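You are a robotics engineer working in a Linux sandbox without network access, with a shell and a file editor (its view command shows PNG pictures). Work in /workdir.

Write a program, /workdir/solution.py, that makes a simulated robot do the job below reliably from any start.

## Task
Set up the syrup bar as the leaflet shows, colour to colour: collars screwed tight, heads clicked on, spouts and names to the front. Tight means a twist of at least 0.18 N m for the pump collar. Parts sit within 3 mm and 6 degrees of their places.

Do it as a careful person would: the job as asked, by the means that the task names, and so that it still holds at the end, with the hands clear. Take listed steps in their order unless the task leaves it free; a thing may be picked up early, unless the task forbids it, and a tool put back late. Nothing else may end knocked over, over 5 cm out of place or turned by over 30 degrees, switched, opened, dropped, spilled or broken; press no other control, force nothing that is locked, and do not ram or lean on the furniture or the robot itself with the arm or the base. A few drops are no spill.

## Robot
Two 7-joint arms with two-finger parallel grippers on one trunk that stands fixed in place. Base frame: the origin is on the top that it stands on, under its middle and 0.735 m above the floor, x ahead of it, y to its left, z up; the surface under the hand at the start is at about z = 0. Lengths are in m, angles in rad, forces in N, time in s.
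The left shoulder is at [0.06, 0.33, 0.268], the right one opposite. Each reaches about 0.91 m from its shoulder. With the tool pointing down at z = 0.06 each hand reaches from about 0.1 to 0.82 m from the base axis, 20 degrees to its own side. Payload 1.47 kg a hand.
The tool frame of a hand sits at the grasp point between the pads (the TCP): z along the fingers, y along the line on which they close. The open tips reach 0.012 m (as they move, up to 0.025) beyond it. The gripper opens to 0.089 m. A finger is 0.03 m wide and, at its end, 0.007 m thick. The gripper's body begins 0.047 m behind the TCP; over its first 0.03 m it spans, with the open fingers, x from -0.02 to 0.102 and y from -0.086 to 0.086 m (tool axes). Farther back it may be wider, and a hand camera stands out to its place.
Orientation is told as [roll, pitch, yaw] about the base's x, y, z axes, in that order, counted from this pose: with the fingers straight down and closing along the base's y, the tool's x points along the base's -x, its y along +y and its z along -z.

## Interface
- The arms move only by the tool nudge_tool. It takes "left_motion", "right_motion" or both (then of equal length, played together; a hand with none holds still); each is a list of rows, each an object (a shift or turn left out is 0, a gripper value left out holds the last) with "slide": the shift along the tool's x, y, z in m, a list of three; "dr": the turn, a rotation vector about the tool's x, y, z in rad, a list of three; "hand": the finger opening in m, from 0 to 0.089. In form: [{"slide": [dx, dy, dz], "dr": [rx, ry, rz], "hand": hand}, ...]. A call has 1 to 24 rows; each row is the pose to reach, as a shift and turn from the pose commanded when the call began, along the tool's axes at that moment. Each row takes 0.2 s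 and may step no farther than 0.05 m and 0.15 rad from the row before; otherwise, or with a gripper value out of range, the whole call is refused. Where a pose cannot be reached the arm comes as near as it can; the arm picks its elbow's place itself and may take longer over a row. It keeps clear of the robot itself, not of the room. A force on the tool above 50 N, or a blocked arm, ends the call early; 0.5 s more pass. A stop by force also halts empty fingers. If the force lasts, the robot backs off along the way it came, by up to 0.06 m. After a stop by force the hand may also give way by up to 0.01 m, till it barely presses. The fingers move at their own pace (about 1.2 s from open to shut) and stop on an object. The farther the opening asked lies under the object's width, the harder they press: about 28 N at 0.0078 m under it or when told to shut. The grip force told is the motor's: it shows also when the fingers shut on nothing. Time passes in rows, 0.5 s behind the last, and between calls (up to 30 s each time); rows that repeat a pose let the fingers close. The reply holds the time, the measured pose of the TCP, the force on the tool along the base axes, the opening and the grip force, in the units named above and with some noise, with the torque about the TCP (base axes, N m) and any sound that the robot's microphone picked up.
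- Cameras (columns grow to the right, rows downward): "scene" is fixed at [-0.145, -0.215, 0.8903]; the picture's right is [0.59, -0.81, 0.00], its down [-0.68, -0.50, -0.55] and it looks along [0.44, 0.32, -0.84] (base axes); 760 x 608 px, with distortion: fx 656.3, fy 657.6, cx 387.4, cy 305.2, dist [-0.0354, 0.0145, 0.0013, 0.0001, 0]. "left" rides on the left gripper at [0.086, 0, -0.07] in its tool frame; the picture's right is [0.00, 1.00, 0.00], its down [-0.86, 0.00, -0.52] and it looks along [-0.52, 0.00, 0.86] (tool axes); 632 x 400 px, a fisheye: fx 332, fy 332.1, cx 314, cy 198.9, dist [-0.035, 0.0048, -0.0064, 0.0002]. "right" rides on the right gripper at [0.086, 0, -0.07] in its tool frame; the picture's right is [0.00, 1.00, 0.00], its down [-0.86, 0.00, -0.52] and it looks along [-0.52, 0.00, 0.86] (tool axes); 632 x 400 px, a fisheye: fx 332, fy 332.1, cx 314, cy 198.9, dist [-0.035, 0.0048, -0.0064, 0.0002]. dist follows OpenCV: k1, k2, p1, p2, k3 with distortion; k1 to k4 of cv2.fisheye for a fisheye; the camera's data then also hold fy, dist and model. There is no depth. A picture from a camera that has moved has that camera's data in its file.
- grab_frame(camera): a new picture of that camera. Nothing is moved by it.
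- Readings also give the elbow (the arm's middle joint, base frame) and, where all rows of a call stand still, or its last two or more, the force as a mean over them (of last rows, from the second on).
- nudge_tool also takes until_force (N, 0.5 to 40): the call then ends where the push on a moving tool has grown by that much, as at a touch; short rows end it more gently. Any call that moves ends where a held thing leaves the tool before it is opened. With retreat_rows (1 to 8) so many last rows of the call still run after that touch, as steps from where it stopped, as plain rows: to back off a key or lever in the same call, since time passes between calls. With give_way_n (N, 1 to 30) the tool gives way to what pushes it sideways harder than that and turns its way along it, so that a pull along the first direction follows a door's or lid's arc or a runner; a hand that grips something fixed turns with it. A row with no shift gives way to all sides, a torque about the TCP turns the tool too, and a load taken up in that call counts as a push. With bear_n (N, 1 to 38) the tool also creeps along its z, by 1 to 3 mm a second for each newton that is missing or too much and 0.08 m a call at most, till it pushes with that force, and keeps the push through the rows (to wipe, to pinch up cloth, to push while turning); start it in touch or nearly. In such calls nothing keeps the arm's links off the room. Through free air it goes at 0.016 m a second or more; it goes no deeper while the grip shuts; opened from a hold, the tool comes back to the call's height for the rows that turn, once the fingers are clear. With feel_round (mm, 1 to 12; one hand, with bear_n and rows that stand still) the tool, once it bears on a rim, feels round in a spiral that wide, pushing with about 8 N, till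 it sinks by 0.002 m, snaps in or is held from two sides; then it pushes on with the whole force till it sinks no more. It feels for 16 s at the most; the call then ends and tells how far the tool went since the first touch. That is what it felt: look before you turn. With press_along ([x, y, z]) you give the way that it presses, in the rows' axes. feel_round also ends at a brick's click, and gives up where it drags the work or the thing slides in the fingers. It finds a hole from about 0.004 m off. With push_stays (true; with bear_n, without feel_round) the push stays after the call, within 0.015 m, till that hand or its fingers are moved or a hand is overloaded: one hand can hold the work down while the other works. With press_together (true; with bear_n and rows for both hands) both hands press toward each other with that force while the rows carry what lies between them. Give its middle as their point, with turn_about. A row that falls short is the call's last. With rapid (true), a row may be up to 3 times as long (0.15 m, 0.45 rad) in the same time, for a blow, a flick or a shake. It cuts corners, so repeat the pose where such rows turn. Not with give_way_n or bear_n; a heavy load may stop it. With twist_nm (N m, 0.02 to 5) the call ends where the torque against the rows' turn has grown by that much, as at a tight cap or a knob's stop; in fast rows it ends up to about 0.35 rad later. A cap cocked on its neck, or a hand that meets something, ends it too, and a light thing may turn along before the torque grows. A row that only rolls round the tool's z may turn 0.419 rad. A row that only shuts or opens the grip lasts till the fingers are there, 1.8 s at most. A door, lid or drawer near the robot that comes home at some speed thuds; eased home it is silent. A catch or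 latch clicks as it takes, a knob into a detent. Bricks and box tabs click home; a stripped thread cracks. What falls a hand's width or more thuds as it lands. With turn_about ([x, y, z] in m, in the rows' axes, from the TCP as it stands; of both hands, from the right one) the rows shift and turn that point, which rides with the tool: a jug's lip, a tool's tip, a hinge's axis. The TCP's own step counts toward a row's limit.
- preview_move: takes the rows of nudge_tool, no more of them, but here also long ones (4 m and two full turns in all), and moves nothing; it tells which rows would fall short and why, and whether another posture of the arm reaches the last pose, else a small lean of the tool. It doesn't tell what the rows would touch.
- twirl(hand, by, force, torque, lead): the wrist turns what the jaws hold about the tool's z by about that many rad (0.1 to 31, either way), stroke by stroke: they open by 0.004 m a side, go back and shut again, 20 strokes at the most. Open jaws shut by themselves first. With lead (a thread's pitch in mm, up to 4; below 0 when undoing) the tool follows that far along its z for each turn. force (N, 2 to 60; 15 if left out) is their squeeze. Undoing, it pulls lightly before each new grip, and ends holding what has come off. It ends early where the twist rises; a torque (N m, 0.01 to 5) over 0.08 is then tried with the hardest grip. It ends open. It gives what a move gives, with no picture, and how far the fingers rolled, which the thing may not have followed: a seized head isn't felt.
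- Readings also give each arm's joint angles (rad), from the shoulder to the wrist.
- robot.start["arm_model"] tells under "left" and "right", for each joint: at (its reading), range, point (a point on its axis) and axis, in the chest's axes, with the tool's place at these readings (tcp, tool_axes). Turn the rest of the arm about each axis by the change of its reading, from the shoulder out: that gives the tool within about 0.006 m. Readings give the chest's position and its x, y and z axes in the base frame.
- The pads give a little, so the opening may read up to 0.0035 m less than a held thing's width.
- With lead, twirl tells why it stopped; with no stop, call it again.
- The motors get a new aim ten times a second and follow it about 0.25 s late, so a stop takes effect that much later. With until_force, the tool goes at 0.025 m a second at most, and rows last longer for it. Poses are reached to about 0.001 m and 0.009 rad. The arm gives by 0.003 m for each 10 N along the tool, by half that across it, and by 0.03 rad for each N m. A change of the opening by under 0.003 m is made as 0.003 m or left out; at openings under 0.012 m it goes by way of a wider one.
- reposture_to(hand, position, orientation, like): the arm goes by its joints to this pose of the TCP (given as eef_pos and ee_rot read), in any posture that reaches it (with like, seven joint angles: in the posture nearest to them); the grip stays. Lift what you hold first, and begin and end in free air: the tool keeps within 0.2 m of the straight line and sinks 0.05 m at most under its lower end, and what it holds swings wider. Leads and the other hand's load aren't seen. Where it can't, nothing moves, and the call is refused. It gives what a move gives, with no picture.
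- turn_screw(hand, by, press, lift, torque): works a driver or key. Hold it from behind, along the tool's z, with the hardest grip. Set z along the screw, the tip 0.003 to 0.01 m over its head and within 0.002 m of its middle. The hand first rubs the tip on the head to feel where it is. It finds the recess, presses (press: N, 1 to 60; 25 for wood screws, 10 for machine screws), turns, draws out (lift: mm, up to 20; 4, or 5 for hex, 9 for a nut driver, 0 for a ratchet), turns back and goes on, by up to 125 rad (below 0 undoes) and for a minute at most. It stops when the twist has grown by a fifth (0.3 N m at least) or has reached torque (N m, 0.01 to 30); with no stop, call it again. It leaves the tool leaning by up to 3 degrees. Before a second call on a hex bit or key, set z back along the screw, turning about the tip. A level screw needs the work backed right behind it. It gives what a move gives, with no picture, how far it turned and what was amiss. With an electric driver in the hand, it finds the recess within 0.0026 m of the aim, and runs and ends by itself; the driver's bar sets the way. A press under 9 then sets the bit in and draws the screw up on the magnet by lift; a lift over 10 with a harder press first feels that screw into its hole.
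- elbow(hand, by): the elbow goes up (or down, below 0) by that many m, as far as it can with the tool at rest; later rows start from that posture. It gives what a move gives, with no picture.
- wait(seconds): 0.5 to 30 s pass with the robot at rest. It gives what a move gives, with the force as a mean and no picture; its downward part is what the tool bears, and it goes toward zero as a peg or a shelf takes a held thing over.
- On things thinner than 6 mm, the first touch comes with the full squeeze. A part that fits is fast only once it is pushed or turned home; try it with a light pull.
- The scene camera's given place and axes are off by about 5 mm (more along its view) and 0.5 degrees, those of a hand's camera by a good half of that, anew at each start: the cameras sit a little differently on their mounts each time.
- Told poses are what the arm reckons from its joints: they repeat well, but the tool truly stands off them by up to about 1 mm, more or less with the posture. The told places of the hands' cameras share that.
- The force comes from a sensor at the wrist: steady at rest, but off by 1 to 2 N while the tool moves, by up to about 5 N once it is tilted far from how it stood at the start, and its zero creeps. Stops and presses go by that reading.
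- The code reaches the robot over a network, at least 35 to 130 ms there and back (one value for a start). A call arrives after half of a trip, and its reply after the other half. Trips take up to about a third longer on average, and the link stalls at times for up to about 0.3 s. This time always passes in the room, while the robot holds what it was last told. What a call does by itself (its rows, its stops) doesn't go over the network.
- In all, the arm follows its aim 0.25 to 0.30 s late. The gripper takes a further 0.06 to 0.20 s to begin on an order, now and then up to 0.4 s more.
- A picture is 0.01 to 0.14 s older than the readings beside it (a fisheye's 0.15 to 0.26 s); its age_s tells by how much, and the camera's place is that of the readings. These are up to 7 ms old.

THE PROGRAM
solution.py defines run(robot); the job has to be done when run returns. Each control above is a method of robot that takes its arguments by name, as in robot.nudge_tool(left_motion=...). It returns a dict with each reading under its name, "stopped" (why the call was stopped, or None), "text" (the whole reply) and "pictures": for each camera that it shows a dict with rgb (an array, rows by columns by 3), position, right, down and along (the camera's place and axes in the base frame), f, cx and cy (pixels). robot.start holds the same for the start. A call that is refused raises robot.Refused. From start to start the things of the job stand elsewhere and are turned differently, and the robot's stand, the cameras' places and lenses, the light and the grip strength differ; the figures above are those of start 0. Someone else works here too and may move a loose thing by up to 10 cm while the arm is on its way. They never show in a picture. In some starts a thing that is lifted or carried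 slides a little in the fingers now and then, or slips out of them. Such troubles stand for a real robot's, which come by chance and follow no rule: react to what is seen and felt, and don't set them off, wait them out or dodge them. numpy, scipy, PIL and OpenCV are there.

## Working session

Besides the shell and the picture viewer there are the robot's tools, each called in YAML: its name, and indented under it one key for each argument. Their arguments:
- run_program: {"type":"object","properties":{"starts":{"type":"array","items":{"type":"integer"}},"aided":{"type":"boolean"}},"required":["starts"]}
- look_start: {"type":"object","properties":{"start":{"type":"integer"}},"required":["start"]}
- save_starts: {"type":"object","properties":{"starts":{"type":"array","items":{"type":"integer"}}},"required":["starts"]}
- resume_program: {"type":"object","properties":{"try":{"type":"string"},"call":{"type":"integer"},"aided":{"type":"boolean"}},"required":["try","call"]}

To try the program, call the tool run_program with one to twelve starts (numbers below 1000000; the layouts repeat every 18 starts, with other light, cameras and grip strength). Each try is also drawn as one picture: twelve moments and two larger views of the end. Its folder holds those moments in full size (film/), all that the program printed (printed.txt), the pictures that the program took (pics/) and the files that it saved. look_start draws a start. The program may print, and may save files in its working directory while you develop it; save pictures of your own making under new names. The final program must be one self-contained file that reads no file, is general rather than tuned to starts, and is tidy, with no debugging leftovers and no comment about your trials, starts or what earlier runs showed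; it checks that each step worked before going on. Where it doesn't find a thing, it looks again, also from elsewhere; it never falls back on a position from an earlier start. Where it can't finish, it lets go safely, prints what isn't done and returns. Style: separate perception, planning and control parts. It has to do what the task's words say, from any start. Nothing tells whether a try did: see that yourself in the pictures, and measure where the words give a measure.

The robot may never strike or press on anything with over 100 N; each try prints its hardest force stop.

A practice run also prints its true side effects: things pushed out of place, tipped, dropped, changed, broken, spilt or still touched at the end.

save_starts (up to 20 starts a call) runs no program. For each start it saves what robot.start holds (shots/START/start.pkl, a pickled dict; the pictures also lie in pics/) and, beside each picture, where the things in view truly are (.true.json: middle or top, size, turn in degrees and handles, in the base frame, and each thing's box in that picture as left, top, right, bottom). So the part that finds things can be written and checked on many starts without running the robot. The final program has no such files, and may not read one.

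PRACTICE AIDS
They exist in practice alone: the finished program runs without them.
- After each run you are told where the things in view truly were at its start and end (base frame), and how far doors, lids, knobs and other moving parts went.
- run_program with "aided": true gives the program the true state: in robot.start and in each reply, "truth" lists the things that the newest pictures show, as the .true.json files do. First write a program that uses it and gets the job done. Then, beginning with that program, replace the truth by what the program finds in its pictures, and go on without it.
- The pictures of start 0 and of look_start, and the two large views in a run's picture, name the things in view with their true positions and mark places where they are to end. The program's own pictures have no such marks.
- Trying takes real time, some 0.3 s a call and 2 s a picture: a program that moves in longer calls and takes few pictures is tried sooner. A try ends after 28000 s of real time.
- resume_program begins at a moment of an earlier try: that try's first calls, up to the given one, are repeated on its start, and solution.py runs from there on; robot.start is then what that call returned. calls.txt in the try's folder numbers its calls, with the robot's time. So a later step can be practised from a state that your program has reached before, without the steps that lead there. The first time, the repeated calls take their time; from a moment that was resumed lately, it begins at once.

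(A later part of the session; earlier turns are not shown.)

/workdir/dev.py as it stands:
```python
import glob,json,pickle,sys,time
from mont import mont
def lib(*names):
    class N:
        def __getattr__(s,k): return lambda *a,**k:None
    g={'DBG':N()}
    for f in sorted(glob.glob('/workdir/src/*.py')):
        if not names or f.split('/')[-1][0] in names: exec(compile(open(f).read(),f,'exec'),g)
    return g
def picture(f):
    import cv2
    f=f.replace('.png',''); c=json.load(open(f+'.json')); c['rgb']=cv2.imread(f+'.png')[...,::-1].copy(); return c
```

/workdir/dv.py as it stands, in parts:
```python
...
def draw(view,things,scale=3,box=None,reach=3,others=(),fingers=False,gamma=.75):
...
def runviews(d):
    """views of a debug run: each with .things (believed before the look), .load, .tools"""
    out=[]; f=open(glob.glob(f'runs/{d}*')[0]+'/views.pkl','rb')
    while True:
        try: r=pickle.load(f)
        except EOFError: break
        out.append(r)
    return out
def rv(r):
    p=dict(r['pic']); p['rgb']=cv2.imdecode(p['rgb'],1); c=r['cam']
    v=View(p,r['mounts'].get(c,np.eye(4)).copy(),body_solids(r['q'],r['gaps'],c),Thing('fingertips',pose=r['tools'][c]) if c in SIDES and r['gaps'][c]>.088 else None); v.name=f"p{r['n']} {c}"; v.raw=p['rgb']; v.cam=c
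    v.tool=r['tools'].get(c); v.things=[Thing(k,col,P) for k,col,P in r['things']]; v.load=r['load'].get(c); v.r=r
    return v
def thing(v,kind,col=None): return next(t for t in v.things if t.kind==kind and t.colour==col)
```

```bash
cd /workdir; ./lg 018_start108 | head -14; echo; ./lg 018_start109 | tail -2; grep took runs/018_start109/log.txt | tail -1 | sed 's/.* q / q /'; tail -4 runs/018_start109/calls.txt; echo; ./lg 018_start110 | awk '$1>440' | grep -v held | head -40
```

```text
 63 p13 survey [] [array([1.5, 2.1, 2.9]), array([-4. , -4.6, -1. ])]
 95 p14 fit green bottle 0.63/1.00 [320.4 334.7 0. ] 69.4 0.0 err [ 0.4 -0.3 0. ] true 160.0 0
 104 p15 fit green bottle 0.62/1.00 [319.6 335. 0. ] 70.3 0.0 err [-0.4 0. 0. ] true 160.0 0
 110 p16 fit green bottle 0.44/0.86 [319.5 335. 0. ] 70.0 0.0 err [-0.5 -0. 0. ] true 160.0 0
 112 p16 took green bottle l [319.4 335.1 95.3] F [0.4 0.9 0.2] gap 0.0496
 124 p17 held green bottle 0.48/0.00 [352.3 176.6 232.9] 80.2 0.1 err [ 0.1 0.7 -0.1] true 170.0 0 inh [ 0.1 0.7 34.2]
 124 p17 fit caddy 0.33/0.49 [270. 172.5 0. ] -9.9 0.0 err [ -6. -34.5 0. ] true 170.0 0
 133 p18 held green bottle 0.54/0.00 [351.2 176. 47.8] 80.2 0.1 err [ 0. 0.1 -0.2] true 170.0 0 inh [ 0.1 0.1 34.1]
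 133 p18 slid green bottle 0.58/0.00 [351.1 176.1 46.2] 80.2 0.2 err [-0.1 0.2 -1.8] true 170.0 0 inh [ 0.1 0.1 34.1]
 133 p18 fit caddy 0.13/0.36 [270. 172.7 0. ] -10.1 0.0 err [ -6. -34.3 0. ] true 170.0 0
 133 p18 TROUBLE not where it was: caddy
 145 p20 TROUBLE the green bottle cannot be brought to its place as it is held
 149 p20 TROUBLE the green bottle cannot be brought to its place as it is held
 151 p20 TROUBLE the green bottle cannot be brought to its place as it is held

 214 p28 fit green bottle 0.71/0.96 [173.8 267.5 -0. ] 31.4 0.0 err [-0.2 0.5 -0. ] true -148.0 0
 216 p28 took green bottle r [175.4 264.8 94.8] F [-0.2 -0.3 0.2] gap 0.05
 q [1.3 0.5 0.1 1.8 0.2 0.7 2.2]
106 213.9 s grab_frame
107 215.9 s nudge_tool
108 217.7 s nudge_tool
109 219.7 s nudge_tool

 443 p56 fit yellow collar 0.51/1.00 [239.1 -86.5 0. ] 0.4 0.0 err [0.1 0.5 0. ] true -91.0 0
 447 p57 fit yellow collar 0.45/1.00 [238.9 -86.4 0. ] 0.3 0.0 err [-0.1 0.6 0. ] true -91.0 0
 448 p57 took yellow collar l [239.7 -87. 26.7] F [ 0.3 -0.5 0.3] gap 0.0368
 455 p58 fit yellow pump 0.75/0.48; yellow bottle 0.97/0.48 [420.1 40.3 136. ] -176.9 0.0 err [0.1 0.3 0. ] true -113.0 0
 458 p59 fit yellow pump 0.74/0.23; yellow bottle 0.93/0.45 [419.9 40.3 136. ] -176.5 0.0 err [-0.1 0.3 0. ] true -113.0 0
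 459 p59 over yellow collar l [420.5 39.4 210.5] F [ 0.1 -0.3 -0.1] gap 0.0368
 466 p59 down 6.2 True yellow collar l [420.6 39.9 155.9] F [-0.2 -0.2 0.3] gap 0.0368
 527 p59 reply the twist at the wrist rose to the torque asked for {}
 527 p59 twirl the twist at the wrist rose to the torque asked for 12.706 None yellow collar l [420. 40. 149.1] F [ 0.4 -0.3 -0.2] gap 0.0548
 530 p60 fit yellow collar 0.57/0.86 [419.4 39.6 123.5] -176.8 0.0 err [ 0.4 -0.4 0.5] true -68.0 0
 530 p60 verify [0.5 0.7 0.5] 0.4 yellow collar l [419.8 40. 179.3] F [ 0.3 -0.1 -0.1] gap 0.0548
 534 p61 fit green collar 0.65/1.00 [169.2 -54.3 -0. ] 0.5 0.0 err [ 0.2 -0.3 -0. ] true -76.0 0
 544 p62 fit green collar 0.46/1.00 [168.9 -53.7 -0. ] 0.5 0.0 err [-0.1 0.3 -0. ] true -76.0 0
 547 p62 MOVED pump collar [0.169, -0.054, 0.009] -> [0.134, -0.001, 0.009] -76.0 0
 548 p63 fit green collar 0.04/1.00 [168.9 -53.7 -0. ] 0.6 0.0 err [ 34.9 -52.7 -0. ] true -76.0 0
 548 p63 TROUBLE not where it was: green collar
 574 p66 fit green collar 0.64/1.00 [ 164.8 -158. -0. ] 0.2 0.0 err [ 0.8 0. -0. ] true -84.0 0
 584 p67 fit green collar 0.47/1.00 [ 164.4 -157.2 0. ] 0.3 0.0 err [0.4 0.8 0. ] true -84.0 0
 588 p68 fit green collar 0.47/1.00 [ 164.4 -157.1 0. ] 0.4 0.0 err [0.4 0.9 0. ] true -84.0 0
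 590 p68 took green collar l [ 164.4 -157. 26.5] F [0.3 0. 0.3] gap 0.0368
 596 p69 fit green pump 0.89/0.48; green bottle 0.72/0.45 [261.2 32. 136. ] -179.4 0.0 err [0.2 0. 0. ] true -24.0 0
 600 p70 slid green collar 0.44/0.00 [261.5 32.1 189. ] 32.8 2.2 err [ 0.7 -0.2 1. ] true -52.0 0 inh [-0.3 0.5 17.9]
 600 p70 fit green pump 0.73/0.19; green bottle 0.72/0.48 [261.1 32.1 136. ] -179.3 0.0 err [0.1 0.1 0. ] true -24.0 0
 601 p70 over green collar l [260.6 31.6 210.2] F [ 0.3 -0.2 -0.1] gap 0.0368
 607 p70 down 6.3 True green collar l [260.8 32.4 155.8] F [ 0. -0.1 0.2] gap 0.0368
 668 p70 reply the twist at the wrist rose to the torque asked for {}
 668 p70 twirl the twist at the wrist rose to the torque asked for 12.689 None green collar l [260.4 31.5 149.9] F [ 0.5 0. -0.1] gap 0.0552
 671 p71 fit green collar 0.55/0.87 [259.1 32.1 123.4] -177.3 0.0 err [0.1 0.1 0.4] true -63.0 0
 671 p71 verify [ 2. -0.1 0.4] -0.1 green collar l [260.4 31.6 179.9] F [ 0.3 0. -0.3] gap 0.0552
 672 p71 TROUBLE out of sight or reach: red collar
 675 p71 TROUBLE out of sight or reach: red collar
 677 p71 TROUBLE out of sight or reach: red collar
 679 p71 TROUBLE out of sight or reach: red collar
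```

```bash
cd /workdir; cat > x.py <<'EOF'
from dv import *
R=runviews('018_start108'); ims=[]
for n in (17,18,19,20):
    v=rv(R[n]); t=thing(rv(R[17]),'caddy'); ims.append(draw(v,[t],scale=1.3,others=[x for x in v.things if x.kind!='caddy'],fingers=False))
cv2.imwrite('v/a.png',np.vstack([np.hstack(ims[:2]),np.hstack(ims[2:])]))
EOF
python3 x.py
```

```text
(no output)
```

View /workdir/v/a.png

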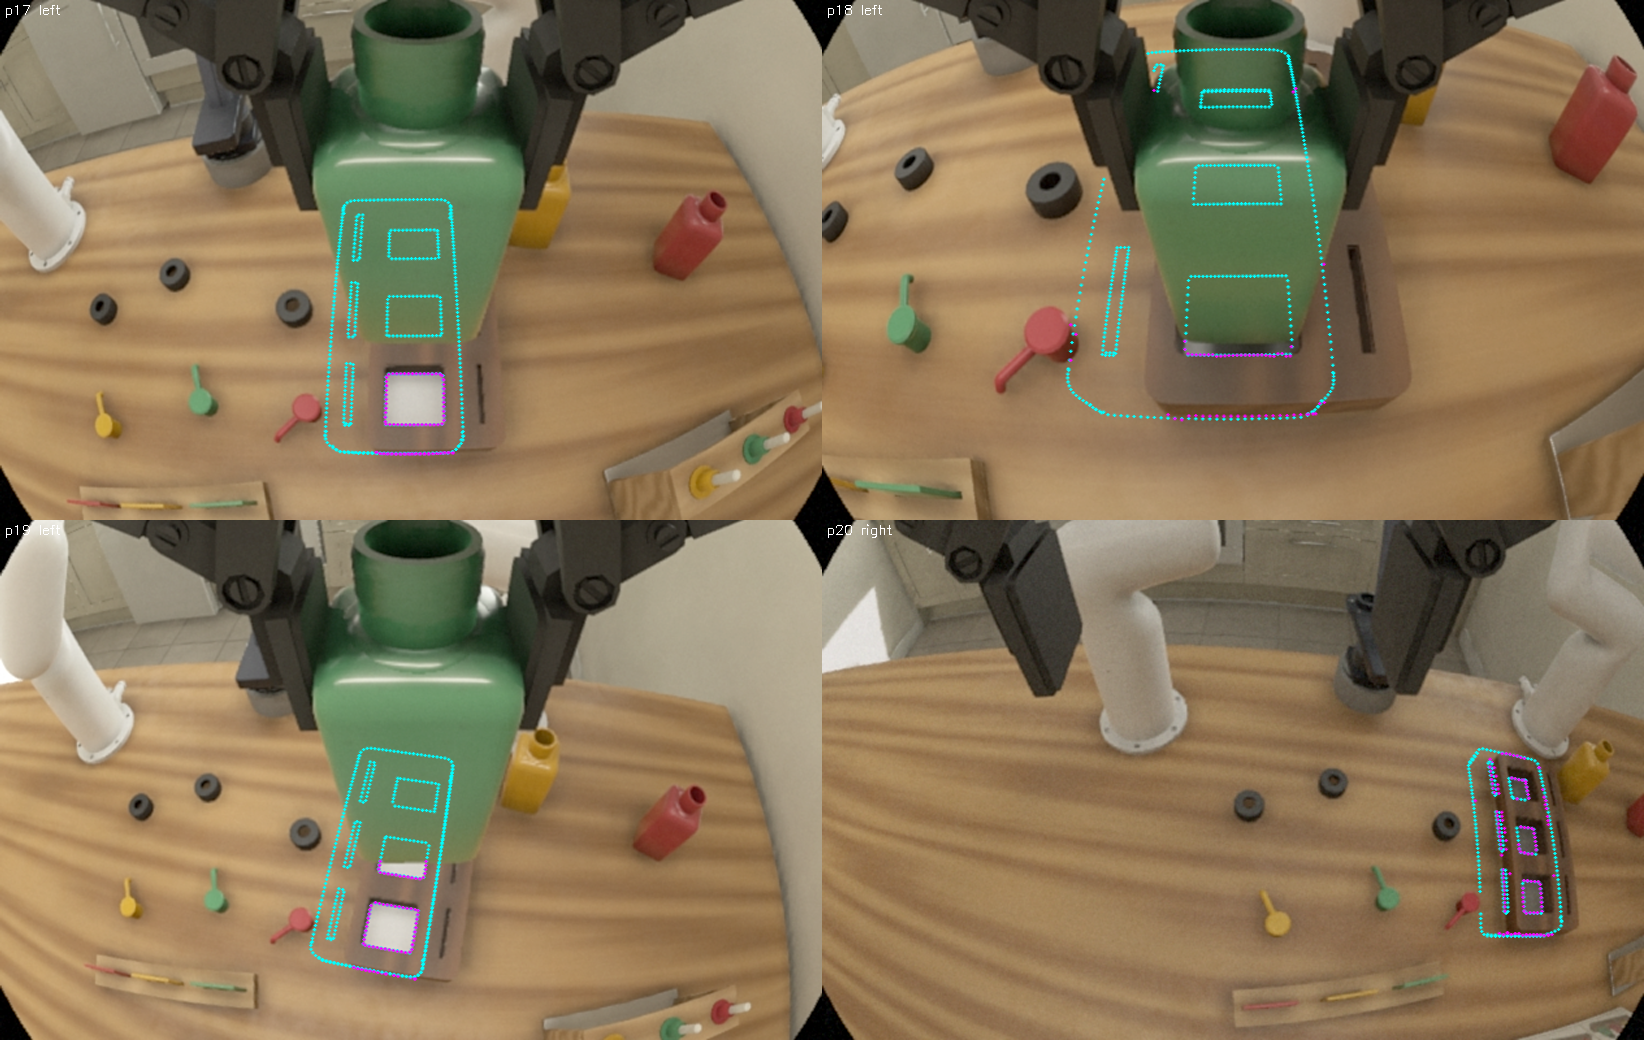

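```bash
cd /workdir; cat > x.py <<'EOF'
from dv import *
R=runviews('018_start110'); last=None
for r in R[14:]:
    s=str([(c[0],None if P is None else (P[:2,3]*100).round().tolist()) for k,c,P in r['things'] if k=='collar'])
    if s!=last: print(r['n'],s); last=s
ims=[]
for n in (51,52,64,65):
    v=rv(R[n]); T=[t for t in rv(R[51 if n<60 else 66]).things if t.kind=='collar' and t.pose is not None]; ims.append(draw(v,T,scale=1.2,others=[x for x in v.things if x.kind!='collar']))
cv2.imwrite('v/a.png',np.vstack([np.hstack(ims[:2]),np.hstack(ims[2:])]))
EOF
python3 x.py;  ./lg 018_start110 | awk '$1>400 && $1<440' | grep -v held
```

```text
14 [('y', [24.0, -9.0]), ('r', [49.0, 70.0]), ('g', [17.0, -5.0])]
29 [('y', None), ('r', [49.0, 70.0]), ('g', [17.0, -5.0])]
31 [('y', [24.0, -9.0]), ('r', [49.0, 70.0]), ('g', [17.0, -5.0])]
58 [('y', None), ('r', [49.0, 70.0]), ('g', [17.0, -5.0])]
60 [('y', [42.0, 4.0]), ('r', [49.0, 70.0]), ('g', [17.0, -5.0])]
64 [('y', [42.0, 4.0]), ('r', [49.0, 70.0]), ('g', None)]
66 [('y', [42.0, 4.0]), ('r', [49.0, 70.0]), ('g', [16.0, -16.0])]
69 [('y', [42.0, 4.0]), ('r', [49.0, 70.0]), ('g', None)]
71 [('y', [42.0, 4.0]), ('r', [49.0, 70.0]), ('g', [26.0, 3.0])]
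 401 p51 took red pump l [230.8 309.5 152.1] F [ 0.4 -0.3 0.1] gap 0.0148
 408 p52 fit red bottle 0.80/0.61 [340.3 35.2 14. ] -176.5 0.0 err [0.3 0.2 0. ] true 93.0 0
 412 p53 fit red bottle 0.73/0.60 [340.3 35.1 14. ] -176.2 0.0 err [0.3 0.1 0. ] true 93.0 0
 414 p53 over red pump l [344.9 37.8 280.1] F [ 0. -0.1 -0.3] gap 0.0148
 424 p53 down -0.2 True red pump l [344.9 37.2 167.9] F [ 0.2 -0.3 0.1] gap 0.0148
 427 p54 fit red pump 0.59/0.68 [340.6 34.4 136.4] 32.9 0.0 err [0.6 0.4 0.4] true -23.0 0
 427 p54 verify [-0.3 0.8 0.4] 30.1 red pump l [344.6 37.5 198. ] F [ 0.3 -0.6 -0.2] gap 0.0348
 433 p55 fit yellow collar 0.67/1.00 [239.4 -86.9 -0. ] 0.4 0.0 err [ 0.4 0.1 -0. ] true -91.0 0
```

View /workdir/v/a.png

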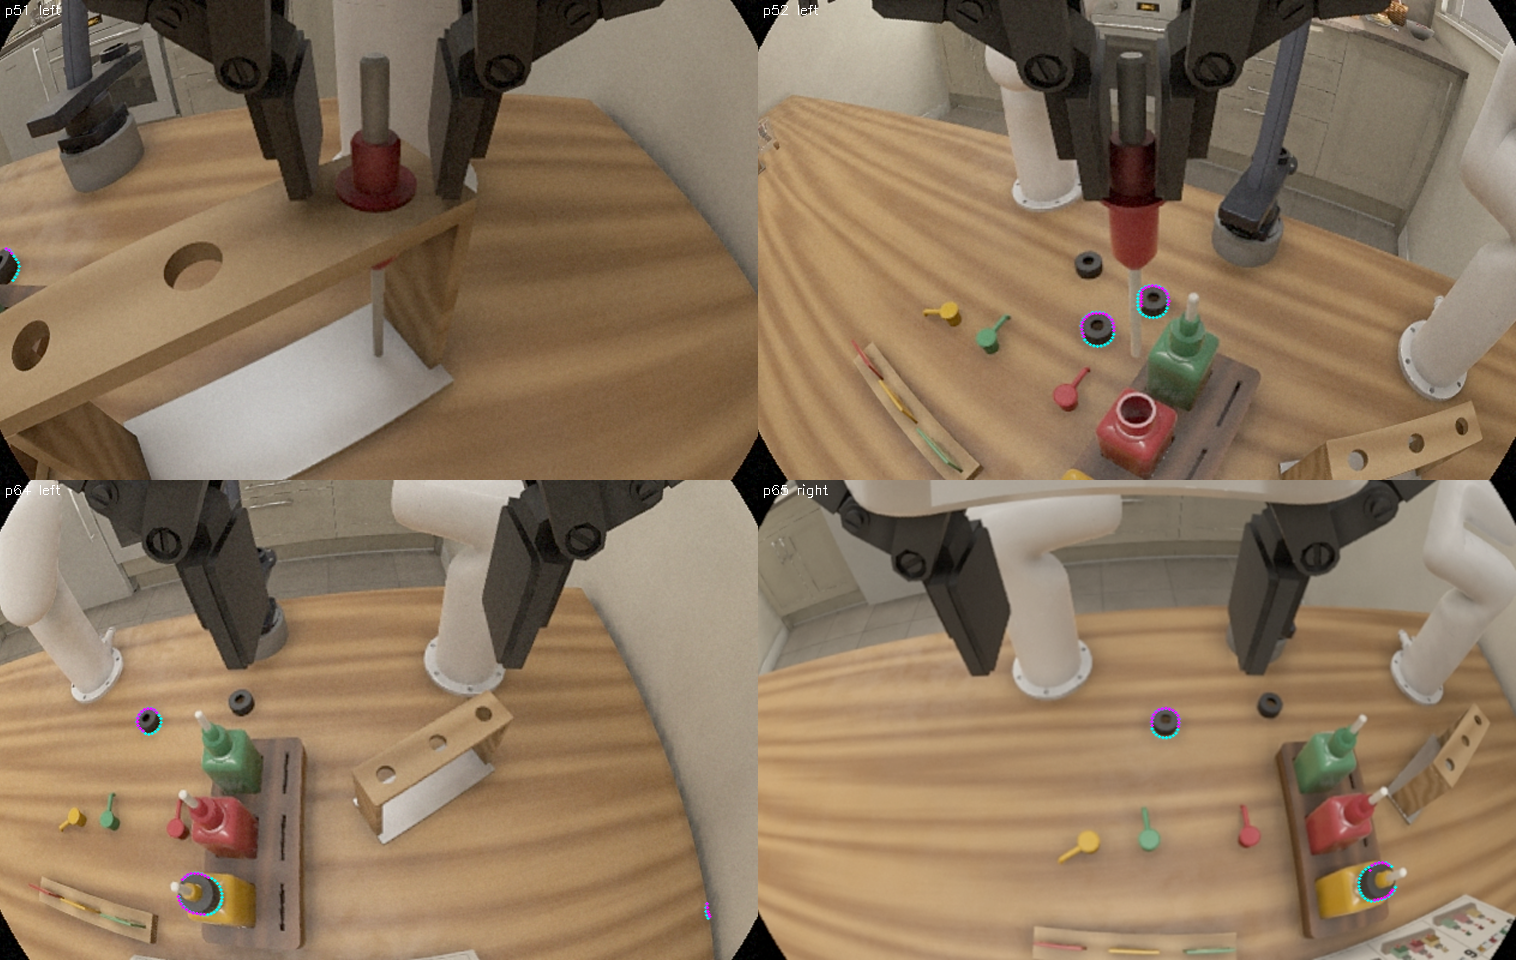

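```bash
cd /workdir; ./lg 018_start120 | awk '$1>498 && $1<545' | grep -v "fit yellow pump"; ./lg 018_start120 | awk '$1>545' | grep -E "down" | awk '{printf "%s ",$4}'; echo; echo; ./lg 018_start114 | awk '$1>760 && $1<803' | grep -v "fit red pump"; ./lg 018_start114 | awk '$1>803' | grep -E "down|press snap|verify" | cut -c1-110
```

```text
 500 p57 fit yellow collar 0.41/1.00 [192.3 -31.6 -0. ] -0.8 0.0 err [ 0.3 0.4 -0. ] true -109.0 0
 504 p58 fit yellow collar 0.42/1.00 [192.1 -31.2 -0. ] -0.7 0.0 err [ 0.1 0.8 -0. ] true -109.0 0
 506 p58 took yellow collar l [192.2 -32.1 26.9] F [-0.5 -0.1 -0.2] gap 0.0372
 512 p59 held yellow collar 0.56/0.00 [325.6 204.9 225.2] 40.5 0.3 err [-0.4 -0.1 0.2] true -68.0 0 inh [-0.5 -0.3 18.1]
 516 p60 held yellow collar 0.16/0.00 [325.9 204.2 187.7] 40.5 0.3 err [-0.1 0.2 -1.3] true -71.0 0 inh [-0.7 0.2 16.6]
 516 p60 slid yellow collar 0.43/0.00 [327.8 203.5 191.8] 41.0 11.0 err [0.2 0.1 2.6] true -71.0 0 inh [-0.7 0.2 16.6]
 518 p60 over yellow collar l [328.3 203.6 206. ] F [-0.4 0.1 -0.2] gap 0.0369
 523 p60 down 15.5 True yellow collar l [329.9 203.2 161.2] F [-0.3 -0.1 0.4] gap 0.0369
 526 p61 held yellow collar 0.48/0.00 [324.7 205.2 187.8] 40.6 0.3 err [0.7 0.2 2.8] true -72.0 11 inh [-0.6 0.5 16.8]
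 527 p61 over yellow collar l [328.7 202.9 207. ] F [-0.2 -0.1 -0.5] gap 0.0369
 532 p61 down 16.8 True yellow collar l [329.1 204. 162.5] F [-0.1 -0.1 0. ] gap 0.0369
 534 p62 held yellow collar 0.52/0.00 [325.4 204.8 187.6] 40.6 0.5 err [ 0.5 -0.2 2.6] true -72.0 11 inh [-0.5 -0. 16.6]
 536 p62 over yellow collar l [329.2 203.1 207. ] F [-0.1 -0.1 -0.4] gap 0.0369
 540 p62 down 17.4 True yellow collar l [328.8 202.7 163.1] F [0. 0. 0.] gap 0.0369
 543 p63 held yellow collar 0.56/0.00 [325.8 203.2 187.9] 40.6 0.1 err [0.8 0.2 1.9] true -72.0 11 inh [-0.8 0.5 15.9]
 544 p63 over yellow collar l [329.1 204.5 207.1] F [-0.5 -0.1 -0.4] gap 0.0369
18.2 17.3 18.3 17.2 20.1 20.1 17.3 19.7 18.4 18.1 18.3 17.0 19.6 17.2 20.1 15.9 18.1 17.4 17.4 17.5 20.4 17.2 18.5 17.4 20.5 20.7 17.6 17.4 18.7 17.4 19.0 17.4 18.7 17.2 9.8 

 767 p76 fit red head 0.82/1.00 [370.8 -5.9 0. ] -85.9 0.0 err [ 0.8 -0. 0. ] true -86.0 0
 771 p77 fit red head 0.85/1.00 [370.8 -5.9 0. ] -86.0 0.0 err [ 0.8 -0.1 0. ] true -86.0 0
 773 p77 took red head l [371.6 -5.2 28. ] F [0.2 0.7 0.3] gap 0.0257
 779 p78 held red head 0.84/0.00 [404.1 178.2 220.1] -86.0 0.1 err [0.2 0.1 0.1] true -86.0 0 inh [-16.1 5. 16. ]
 782 p79 held red head 0.85/0.00 [403.7 178.2 188.6] -85.5 0.2 err [ 0.7 -0.1 0.6] true -85.0 0 inh [-16.6 5. 16.5]
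 784 p79 over red head l [404.9 177.4 212.2] F [ 0.2 0.9 -0.3] gap 0.0257
 786 p79 down 9.6 True red head l [405.2 177.1 204.6] F [-0.3 0.5 1.1] gap 0.0257
 788 p79 MOVED red pump head [0.388, 0.176, 0.188] -> [0.386, 0.175, 0.164] -87.0 83
 799 p79 press None red head l [404. 177.6 213.5] F [0.3 1.2 4.1] gap 0.0
 799 p79 press None red head l [403.9 177.8 213.2] F [-1.2 0.8 6.9] gap 0.0
 800 p79 MOVED red pump head [0.386, 0.175, 0.164] -> [0.353, 0.136, 0.107] -52.0 86
 800 p79 press None red head l [402.4 178.7 204.6] F [-0.9 1. 3.4] gap 0.0
 801 p79 MOVED red pump head [0.353, 0.136, 0.107] -> [0.211, -0.084, 0.009] -92.0 83
 801 p79 reply None {'heard': 'thud'}
 801 p79 press thud red head l [403.3 178.5 204.5] F [0.1 0.8 0.8] gap 0.0
 856 p87 down 8.0 True green head l [410.7 97.8 203.6] F [ 0.5 0.9 -2.2] gap 0.0257
 873 p87 press snap green head l [409.7 97.9 215.8] F [-1.7 0.7 24.5] gap 0.0
 877 p88 verify [0.1 0.3 0.6] -0.3 green head l [409.8 98.3 232.9] F [ 0.3 0.8 -0.1] gap 0.0703
 912 p93 down 6.4 True yellow head l [398. 258.5 201.3] F [0.3 0.9 0.2] gap 0.0257
 927 p93 press snap yellow head l [399.5 259. 216.1] F [-1.3 0.2 12.2] gap 0.0
 930 p94 verify [0.2 0.3 0.4] -1.0 yellow head l [398.7 258.3 231.2] F [ 0.1 0.9 -0.5] gap 0.0703
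```

```bash
cd /workdir; ./lg 018_start121 | awk '$1>716 && $1<902' | grep -E "down|press|verify" | cut -c1-100; ./lg 018_start121 | awk '$1>902 && $1<952'; ./lg 018_start121 | awk '$1>952' | grep -E "down" | awk '{printf "%s ",$4}'
```

```text
 756 p75 down 6.8 True yellow head r [238.9 44. 202.2] F [-0.6 -0.1 0.7] gap 0.0255
 768 p75 press None yellow head r [238.8 44.7 221.9] F [-0.8 -1. 5.3] gap 0.0
 769 p75 press None yellow head r [238.8 44.9 221.8] F [-0.7 -2. 10.2] gap 0.0
 770 p75 press None yellow head r [239.2 44.7 221.4] F [-1.6 -2.4 14.4] gap 0.0
 770 p75 press None yellow head r [239.3 44.5 220.8] F [-1.2 -2.3 17.5] gap 0.0
 771 p75 press None yellow head r [239.5 44.7 220. ] F [-1.6 -3.4 22.1] gap 0.0
 772 p75 press snap yellow head r [238.9 44.3 216. ] F [-1.1 -2.6 18.7] gap 0.0
 776 p76 verify [-0.2 0.2 1.4] 0.1 yellow head r [238.1 43.9 232.1] F [-0.3 0.1 -0.2] gap 0.0705
 812 p81 down 5.6 True red head r [317.5 56.1 200.6] F [-0.2 -0.2 -0.2] gap 0.0253
 824 p81 press None red head r [317.6 55.9 221.5] F [-1.3 -1.3 4.9] gap 0.0
 825 p81 press None red head r [317.6 56.1 221.7] F [-1.5 -1.8 9.3] gap 0.0
 825 p81 press None red head r [318. 56.4 221.3] F [-1.8 -2.5 13.4] gap 0.0
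 826 p81 press None red head r [318.2 56.3 220.6] F [-1.8 -3.1 16.7] gap 0.0
 827 p81 press None red head r [318.4 56.2 219.8] F [-2.6 -3.4 20.4] gap 0.0
 828 p81 press snap red head r [317.7 55.9 215.8] F [-1.8 -1.3 18.3] gap 0.0
 832 p82 verify [0.8 0.3 0.8] 6.4 red head r [317.8 55.5 231.9] F [-0.1 0.1 0.1] gap 0.07
 873 p87 down 10.0 True green head l [396.6 68.8 205.4] F [-1. 0.1 0.5] gap 0.0255
 880 p88 down 5.9 True green head l [396.5 68.4 201.3] F [-1. 0.1 0.3] gap 0.0255
 892 p88 press None green head l [396.6 68.9 222.3] F [-1.6 0.3 5.2] gap 0.0
 893 p88 press None green head l [397. 68.8 222.3] F [-3.1 1.3 9.8] gap 0.0
 894 p88 press None green head l [397.6 68.9 221.5] F [-3.4 1.7 14.3] gap 0.0
 895 p88 press None green head l [397.7 68.8 221. ] F [-3.9 2.1 18.3] gap 0.0
 895 p88 press None green head l [397.6 68.3 220.9] F [-3.7 2.5 21.3] gap 0.0
 896 p88 press None green head l [397.7 68.8 220.4] F [-4.7 2.8 25.2] gap 0.0
 897 p88 press snap green head l [397.2 68.9 216.3] F [-2.8 1.7 23. ] gap 0.0
 901 p89 verify [ 0.7 -1.3 0.8] -0.2 green head l [396.9 68.9 231.6] F [-1. -0.3 -0.1] gap 0.0695
 906 p90 fit yellow card 0.00/0.00 [ 420.1 -198.8 5. ] -91.7 0.0 err [1.1 0.2 0. ] true -91.0 0
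 915 p91 fit yellow card 0.86/1.00 [ 420.9 -198.9 5. ] -92.7 0.0 err [1.9 0.1 0. ] true -91.0 0
 919 p92 fit yellow card 0.98/1.00 [ 419.7 -198.7 5. ] -94.8 0.0 err [0.7 0.3 0. ] true -91.0 0
 921 p92 took yellow card l [ 408.1 -198.2 52.6] F [-1.6 -0.5 0.4] gap 0.052
 926 p92 MOVED yellow name card [0.419, -0.199, 0.251] -> [0.245, -0.048, 0.393] -30.0 31
 929 p93 held yellow card 0.86/0.00 [248.2 -11.4 228.1] 8.3 0.2 err [ 0.2 -0.4 0.1] true 12.0 0 inh [ 2.5 0.2 27.3]
 929 p93 fit caddy 0.61/0.24 [320.4 39.2 0. ] 8.9 0.0 err [0.4 1.2 0. ] true 9.0 0
 938 p94 held yellow card 0.72/0.00 [246.6 -10.4 48.3] 8.9 0.1 err [ 0.6 -0.5 0.3] true 12.0 0 inh [ 2.5 0.6 27.6]
 938 p94 slid yellow card 0.84/0.00 [246.5 -10.2 48.8] 8.9 0.9 err [ 0.6 -0.6 0.8] true 12.0 0 inh [ 2.5 0.6 27.6]
 938 p94 fit caddy 0.75/0.65 [320.4 39.2 0. ] 8.9 0.0 err [0.4 1.2 0. ] true 9.0 0
 940 p94 over yellow card l [249.8 -22.4 91.2] F [-0.4 0.9 -0.8] gap 0.052
 942 p94 down 14.5 True yellow card l [249.8 -23.1 85.8] F [-0.6 1. -0.5] gap 0.052
 943 p95 held yellow card 0.85/0.00 [247.7 -10.3 47.8] 8.8 0.1 err [-0.2 -0.3 0.8] true 12.0 1 inh [ 2.8 -0.2 27.5]
 943 p95 fit caddy 0.73/0.65 [320.4 39.3 0. ] 8.9 0.0 err [0.4 1.3 0. ] true 9.0 0
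 945 p95 over yellow card l [249.3 -22.4 91.5] F [-0.5 1. -0.7] gap 0.052
 946 p95 down 14.5 True yellow card l [249.2 -22.8 85.8] F [-0.6 0.4 -0.8] gap 0.052
 948 p96 held yellow card 0.90/0.00 [246.9 -10.2 48.3] 9.3 0.0 err [-0.1 -0.2 0.3] true 13.0 1 inh [ 2.7 -0. 26.9]
 948 p96 fit caddy 0.72/0.65 [320.4 39.2 0. ] 8.9 0.0 err [0.4 1.2 0. ] true 9.0 0
 950 p96 over yellow card l [250.4 -22.7 92.1] F [-0.3 0.7 -0.8] gap 0.052
14.5 16.3 16.4 16.1 15.5 14.1 16.2 14.4 14.4 14.3 14.5 15.2 16.7 16.4 16.3 16.3 15.5 14.1 14.2 15.3 15.2 14.2 15.4 16.5 16.2 16.3 14.3 16.1 16.0 14.9 14.1 14.2 16.4 15.2 16.1 16.1 15.5 14.0 13.8 13.9 14.1 13.8 14.4 16.4 15.9 16.4 16.8 14.0 14.1 13.9 14.0 14.2 14.3 14.0 16.3 16.5 13.7 
```

```bash
cd /workdir && ls && wc -l src/*.py && cat src/a_*.py src/b_*.py
```

```text
base.py
build.py
cal.py
cam.py
dbg.py
dev.py
dv.py
e1.py
e10.py
e11.py
e12.py
e13.py
e14.py
e15.py
e16.py
e17.py
e2.py
e3.py
e4.py
e5.py
e6.py
e7.py
e8.py
e9.py
ed.py
k0.py
kin.py
lg
mall.sh
mkroom.py
mock.py
mont.py
ov.py
pics
room.pkl
runs
shots
solution.py
spheres.py
src
st1.py
start0
t1.py
t10.py
t11.py
t2.py
t3.py
t4.py
t5.py
t6.py
t7.py
t8.py
t9.py
truth.py
v
x.py
  149 src/a_geometry.py
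   80 src/b_shapes.py
  130 src/c_arm.py
  329 src/d_vision.py
  131 src/e_scene.py
  292 src/f_planning.py
   71 src/g_control.py
  367 src/h_job.py
 1549 total
"""Sets up the syrup bar: bottles, pumps, collars, heads and name cards go into the caddy."""
import itertools
from typing import NamedTuple

import cv2
import numpy as np
from scipy.spatial.distance import cdist
from scipy.spatial.transform import Rotation

# ======================================================================================
# Geometry: poses are 4 x 4 matrices, things are sets of rounded prisms
# ======================================================================================

UP = np.array([0.0, 0.0, 1.0])
TOOL_DOWN = np.diag([-1.0, 1.0, -1.0])


def pose_of(position=(0, 0, 0), turn=(0, 0, 0)):
    """A pose from a position and either a rotation vector or a rotation matrix."""
    pose = np.eye(4)
    pose[:3, :3] = turn if np.ndim(turn) == 2 else cv2.Rodrigues(np.array(turn, float))[0]
    pose[:3, 3] = position
    return pose


def flat_pose(x, y, yaw, z=0.0):
    return pose_of((x, y, z), (0, 0, yaw))


def shifted(pose, shift):
    return pose_of(shift) @ pose


def raised(pose, height):
    return shifted(pose, height * UP)


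def inverse(pose):
    return pose_of(-pose[:3, 3] @ pose[:3, :3], pose[:3, :3].T)


def carry(pose, points):
    return np.asarray(points, float) @ pose[:3, :3].T + pose[:3, 3]


def turn_of(pose):
    return Rotation.from_matrix(pose[..., :3, :3]).as_rotvec()


def yaw_of(pose):
    return np.arctan2(pose[1, 0], pose[0, 0])


def tilt_of(pose):
    return np.arccos(np.clip(pose[2, 2], -1, 1))


def wrap(angle, period=2 * np.pi):
    return (angle + period / 2) % period - period / 2


def length(vectors):
    return np.linalg.norm(vectors, axis=-1)


def unit(vectors):
    return vectors / (length(vectors)[..., None] + 1e-12)


def apart(a, b):
    return length(a[:3, 3] - b[:3, 3])


class Solid:
    """A prism with rounded corners along the z of its frame. Painted ones are looked for."""

    def __init__(self, paint, size, frame, corner=0.0, bevel=(0.0, 0.0)):
        self.paint, self.frame, self.corner = paint, frame, corner
        self.half = np.array(size) / 2
        arcs = np.linspace(0, np.pi / 2, 8 if corner else 1)
        angles = np.concatenate([arcs + k * np.pi / 2 for k in range(4)])
        signs = np.repeat([[1, 1], [-1, 1], [-1, -1], [1, -1]], len(arcs), axis=0)
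        ring = (signs * (self.half[:2] - corner)
                + corner * np.column_stack([np.cos(angles), np.sin(angles)]))
        layers = [np.column_stack([ring * (1 - edge * (1 - np.cos(a)) / self.half[:2]),
                                   np.full(len(ring), end * (self.half[2] - edge * (1 - np.sin(a))))])
                  for end, edge in zip((-1, 1), bevel)
                  for a in np.linspace(0, np.pi / 2, 4 if edge else 1)]
        self.corners = carry(frame, np.vstack(layers))


def block(paint, width, depth, bottom, top, at=(0, 0), **rounding):
    return Solid(paint, (width, depth, top - bottom), pose_of((*at, (bottom + top) / 2)), **rounding)


def disc(paint, diameter, bottom, top, at=(0, 0), **rounding):
    return block(paint, diameter, diameter, bottom, top, at, corner=diameter / 2, **rounding)


def rod(paint, diameter, start, end, **rounding):
    start, end = np.array(start, float), np.array(end, float)
    turn = Rotation.align_vectors([unit(end - start)], [UP])[0].as_matrix()
    return Solid(paint, (diameter, diameter, length(end - start)), pose_of((start + end) / 2, turn),
                 corner=diameter / 2, **rounding)


class Obstacles:
    """Many solids in the base frame, packed for distance and line-of-sight queries."""

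    SIDES = np.array([[np.cos(a), np.sin(a), 0] for a in np.arange(8) * np.pi / 8] + [UP])

    def __init__(self, placed):
        """placed: pairs of a solid and the pose of its thing."""
        frames = np.array([pose @ solid.frame for solid, pose in placed]).reshape(-1, 4, 4)
        self.solids = [solid for solid, _ in placed]
        self.middle, self.axes = frames[:, :3, 3], frames[:, :3, :3]
        self.half = np.array([solid.half for solid in self.solids]).reshape(-1, 3)
        self.corner = np.array([solid.corner for solid in self.solids])

    def distance(self, points):
        """Signed distance from each of the points to the nearest solid."""
        flat = points.reshape(-1, 3)
        nearest = np.full(len(flat), 1.0)
        for middle, axes, half, corner in zip(self.middle, self.axes, self.half, self.corner):
            offset = flat - middle
            near = np.flatnonzero(np.einsum('ij,ij->i', offset, offset) < (length(half) + 0.11) ** 2)
            over = np.abs(offset[near] @ axes) - half + [corner, corner, 0]
            side = length(np.maximum(over[:, :2], 0)) + np.minimum(over[:, :2].max(1), 0) - corner
            both = np.column_stack([side, over[:, 2]])
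            gap = length(np.maximum(both, 0)) + np.minimum(both.max(1), 0)
            nearest[near] = np.minimum(nearest[near], gap)
        return nearest.reshape(points.shape[:-1])

    def entries(self, eye, points):
        """For each line of sight and solid: where it enters (1 is at the point), or inf."""
        rays = points - eye
        entry = np.full((len(points), len(self.solids)), np.inf)
        offset = self.middle - eye
        along = unit(rays) @ offset.T
        ray, k = np.nonzero(length(offset) ** 2 - np.maximum(along, 0) ** 2 < length(self.half) ** 2)
        rounded = self.corner[k, None] * (np.abs(self.SIDES[:, :2]).sum(1) - length(self.SIDES[:, :2]))
        reach = self.half[k] @ np.abs(self.SIDES).T - rounded
        start = np.einsum('ni,nij->nj', -offset[k], self.axes[k]) @ self.SIDES.T
        pace = np.einsum('ni,nij->nj', rays[ray], self.axes[k]) @ self.SIDES.T + 1e-12
        near, far = (-reach - start) / pace, (reach - start) / pace
        first, last = np.minimum(near, far).max(1), np.maximum(near, far).min(1)
        hit = (first < last) & (last > 0)
        entry[ray[hit], k[hit]] = first[hit]
        return entry


# ======================================================================================
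# The things of the job. Each frame has z up and the thing's front towards -y.
# ======================================================================================

COLOURS = ('yellow', 'red', 'green')
PLACES = (-0.08, 0.0, 0.08)          # along the caddy, left to right as seen from its front
POCKET, POCKET_Y, POCKET_FLOOR = 0.052, 0.0175, 0.014
SLOT_Y, SLOT_FLOOR = -0.0385, 0.024
CADDY_TOP, HEAD_TOP = 0.04, 0.0238
SEAT_HEIGHTS = {'bottle': POCKET_FLOOR, 'pump': 0.136, 'collar': 0.123, 'head': 0.167, 'card': SLOT_FLOOR}
PUMP_PITCH, CARD_PITCH = 0.062, 0.08
RACK_TOP = 0.12
HOLDER_FLOOR, HOLDER_TOP = 0.005, 0.015
LEAFLET_SIZE, LEAFLET_LEAN = (0.42, 0.302), 0.525


def shape_of(kind, paint):
    """The solids of a kind of thing. Parts have their origin where they bear on their seat."""
    if kind == 'bottle':
        return [block(paint, 0.0494, 0.0494, 0, 0.1, corner=0.0055, bevel=(0.002, 0.0095)),
                disc(paint, 0.028, 0.099, 0.122)]
    if kind == 'pump':
        return [disc(paint, 0.0258, 0, 0.003), disc(paint, 0.0145, 0.003, 0.0185, bevel=(0, 0.002)),
                disc('white', 0.008, 0.018, 0.0436), disc(paint, 0.0164, -0.029, 0, bevel=(0.001, 0)),
                disc('white', 0.0055, -0.108, -0.029)]
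    if kind == 'collar':
        return [disc('black', 0.037, 0, 0.018, bevel=(0, 0.001))]
    if kind == 'head':
        return [disc(paint, 0.021, 0, 0.021), disc(paint, 0.026, 0.02, HEAD_TOP, bevel=(0.001, 0.002)),
                rod(paint, 0.0066, (0, -0.009, 0.018), (0, -0.04, 0.017)),
                rod(paint, 0.0064, (0, -0.0388, 0.0175), (0, -0.0417, 0.01))]
    if kind == 'card':
        return [block(paint, 0.0518, 0.003, 0, 0.046)]
    if kind == 'caddy':
        def wall(left, right, front, back, corner=0.0):
            return block('walnut', right - left, back - front, POCKET_FLOOR, CADDY_TOP,
                         ((left + right) / 2, (front + back) / 2), corner=corner, bevel=(0, 0.001))
        front, back = POCKET_Y - POCKET / 2, POCKET_Y + POCKET / 2
        return [*[block('white', POCKET + 0.004, POCKET + 0.004, 0.013, POCKET_FLOOR, (x, POCKET_Y)) for x in PLACES],
                block(None, 0.256, 0.114, 0, 0.008, corner=0.011),
                block('walnut', 0.256, 0.114, 0.008, POCKET_FLOOR - 0.0002, corner=0.011),
                wall(-0.118, 0.118, -0.057, front), wall(-0.118, 0.118, back, 0.057),
                wall(-0.128, -0.08 - POCKET / 2, -0.057, 0.057, 0.011),
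                wall(0.08 + POCKET / 2, 0.128, -0.057, 0.057, 0.011),
                wall(POCKET / 2 - 0.08, -POCKET / 2, -0.02, 0.05), wall(POCKET / 2, 0.08 - POCKET / 2, -0.02, 0.05),
                *[block('shade', 0.055, 0.006, CADDY_TOP, CADDY_TOP + 0.0002, (x, SLOT_Y)) for x in PLACES]]
    if kind == 'fingertips':
        return [block('shade', width, thick, back, tip, (0, sign * y)) for sign in (-1, 1)
                for width, thick, y, back, tip in ((0.0276, 0.002, 0.0453, -0.012, 0.0096), (0.029, 0.006, 0.0493, -0.004, 0.0107))]
    if kind == 'rack':
        return [block(None, 0.176, 0.044, 0.112, RACK_TOP - 0.0002), block(None, 0.176, 0.068, 0, 0.004),
                *[block(None, 0.008, 0.044, 0, 0.112, (x, 0)) for x in (-0.084, 0.084)]]
    if kind == 'holder':
        return [block(None, 0.232, 0.038, 0, HOLDER_TOP)]
    if kind == 'leaflet':
        width, height = LEAFLET_SIZE
        sheet = pose_of(turn=(-LEAFLET_LEAN, 0, 0)) @ pose_of((0, 0.002, height / 2))
        return [Solid('white', (width, 0.004, height), sheet), block(None, width, 0.2, 0, 0.02, (0, 0.12))]
    return [block(None, 4.0, 1.0, 0, 2.0, (0, 0.5))]


class Thing:
    """Something in the room and where it is believed to be."""

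    def __init__(self, kind, colour=None, pose=None):
        self.kind, self.colour, self.pose = kind, colour, pose
        self.solids = shape_of(kind, colour)

    def __str__(self):
        return f'{self.colour} {self.kind}' if self.colour else self.kind

    def placed(self):
        return [] if self.pose is None else [(solid, self.pose) for solid in self.solids]


def seat_of(kind, colour, caddy):
    """Where a part of this kind and colour belongs, for a pose of the caddy."""
    return caddy @ pose_of((PLACES[COLOURS.index(colour)], SLOT_Y if kind == 'card' else POCKET_Y, SEAT_HEIGHTS[kind]))
```

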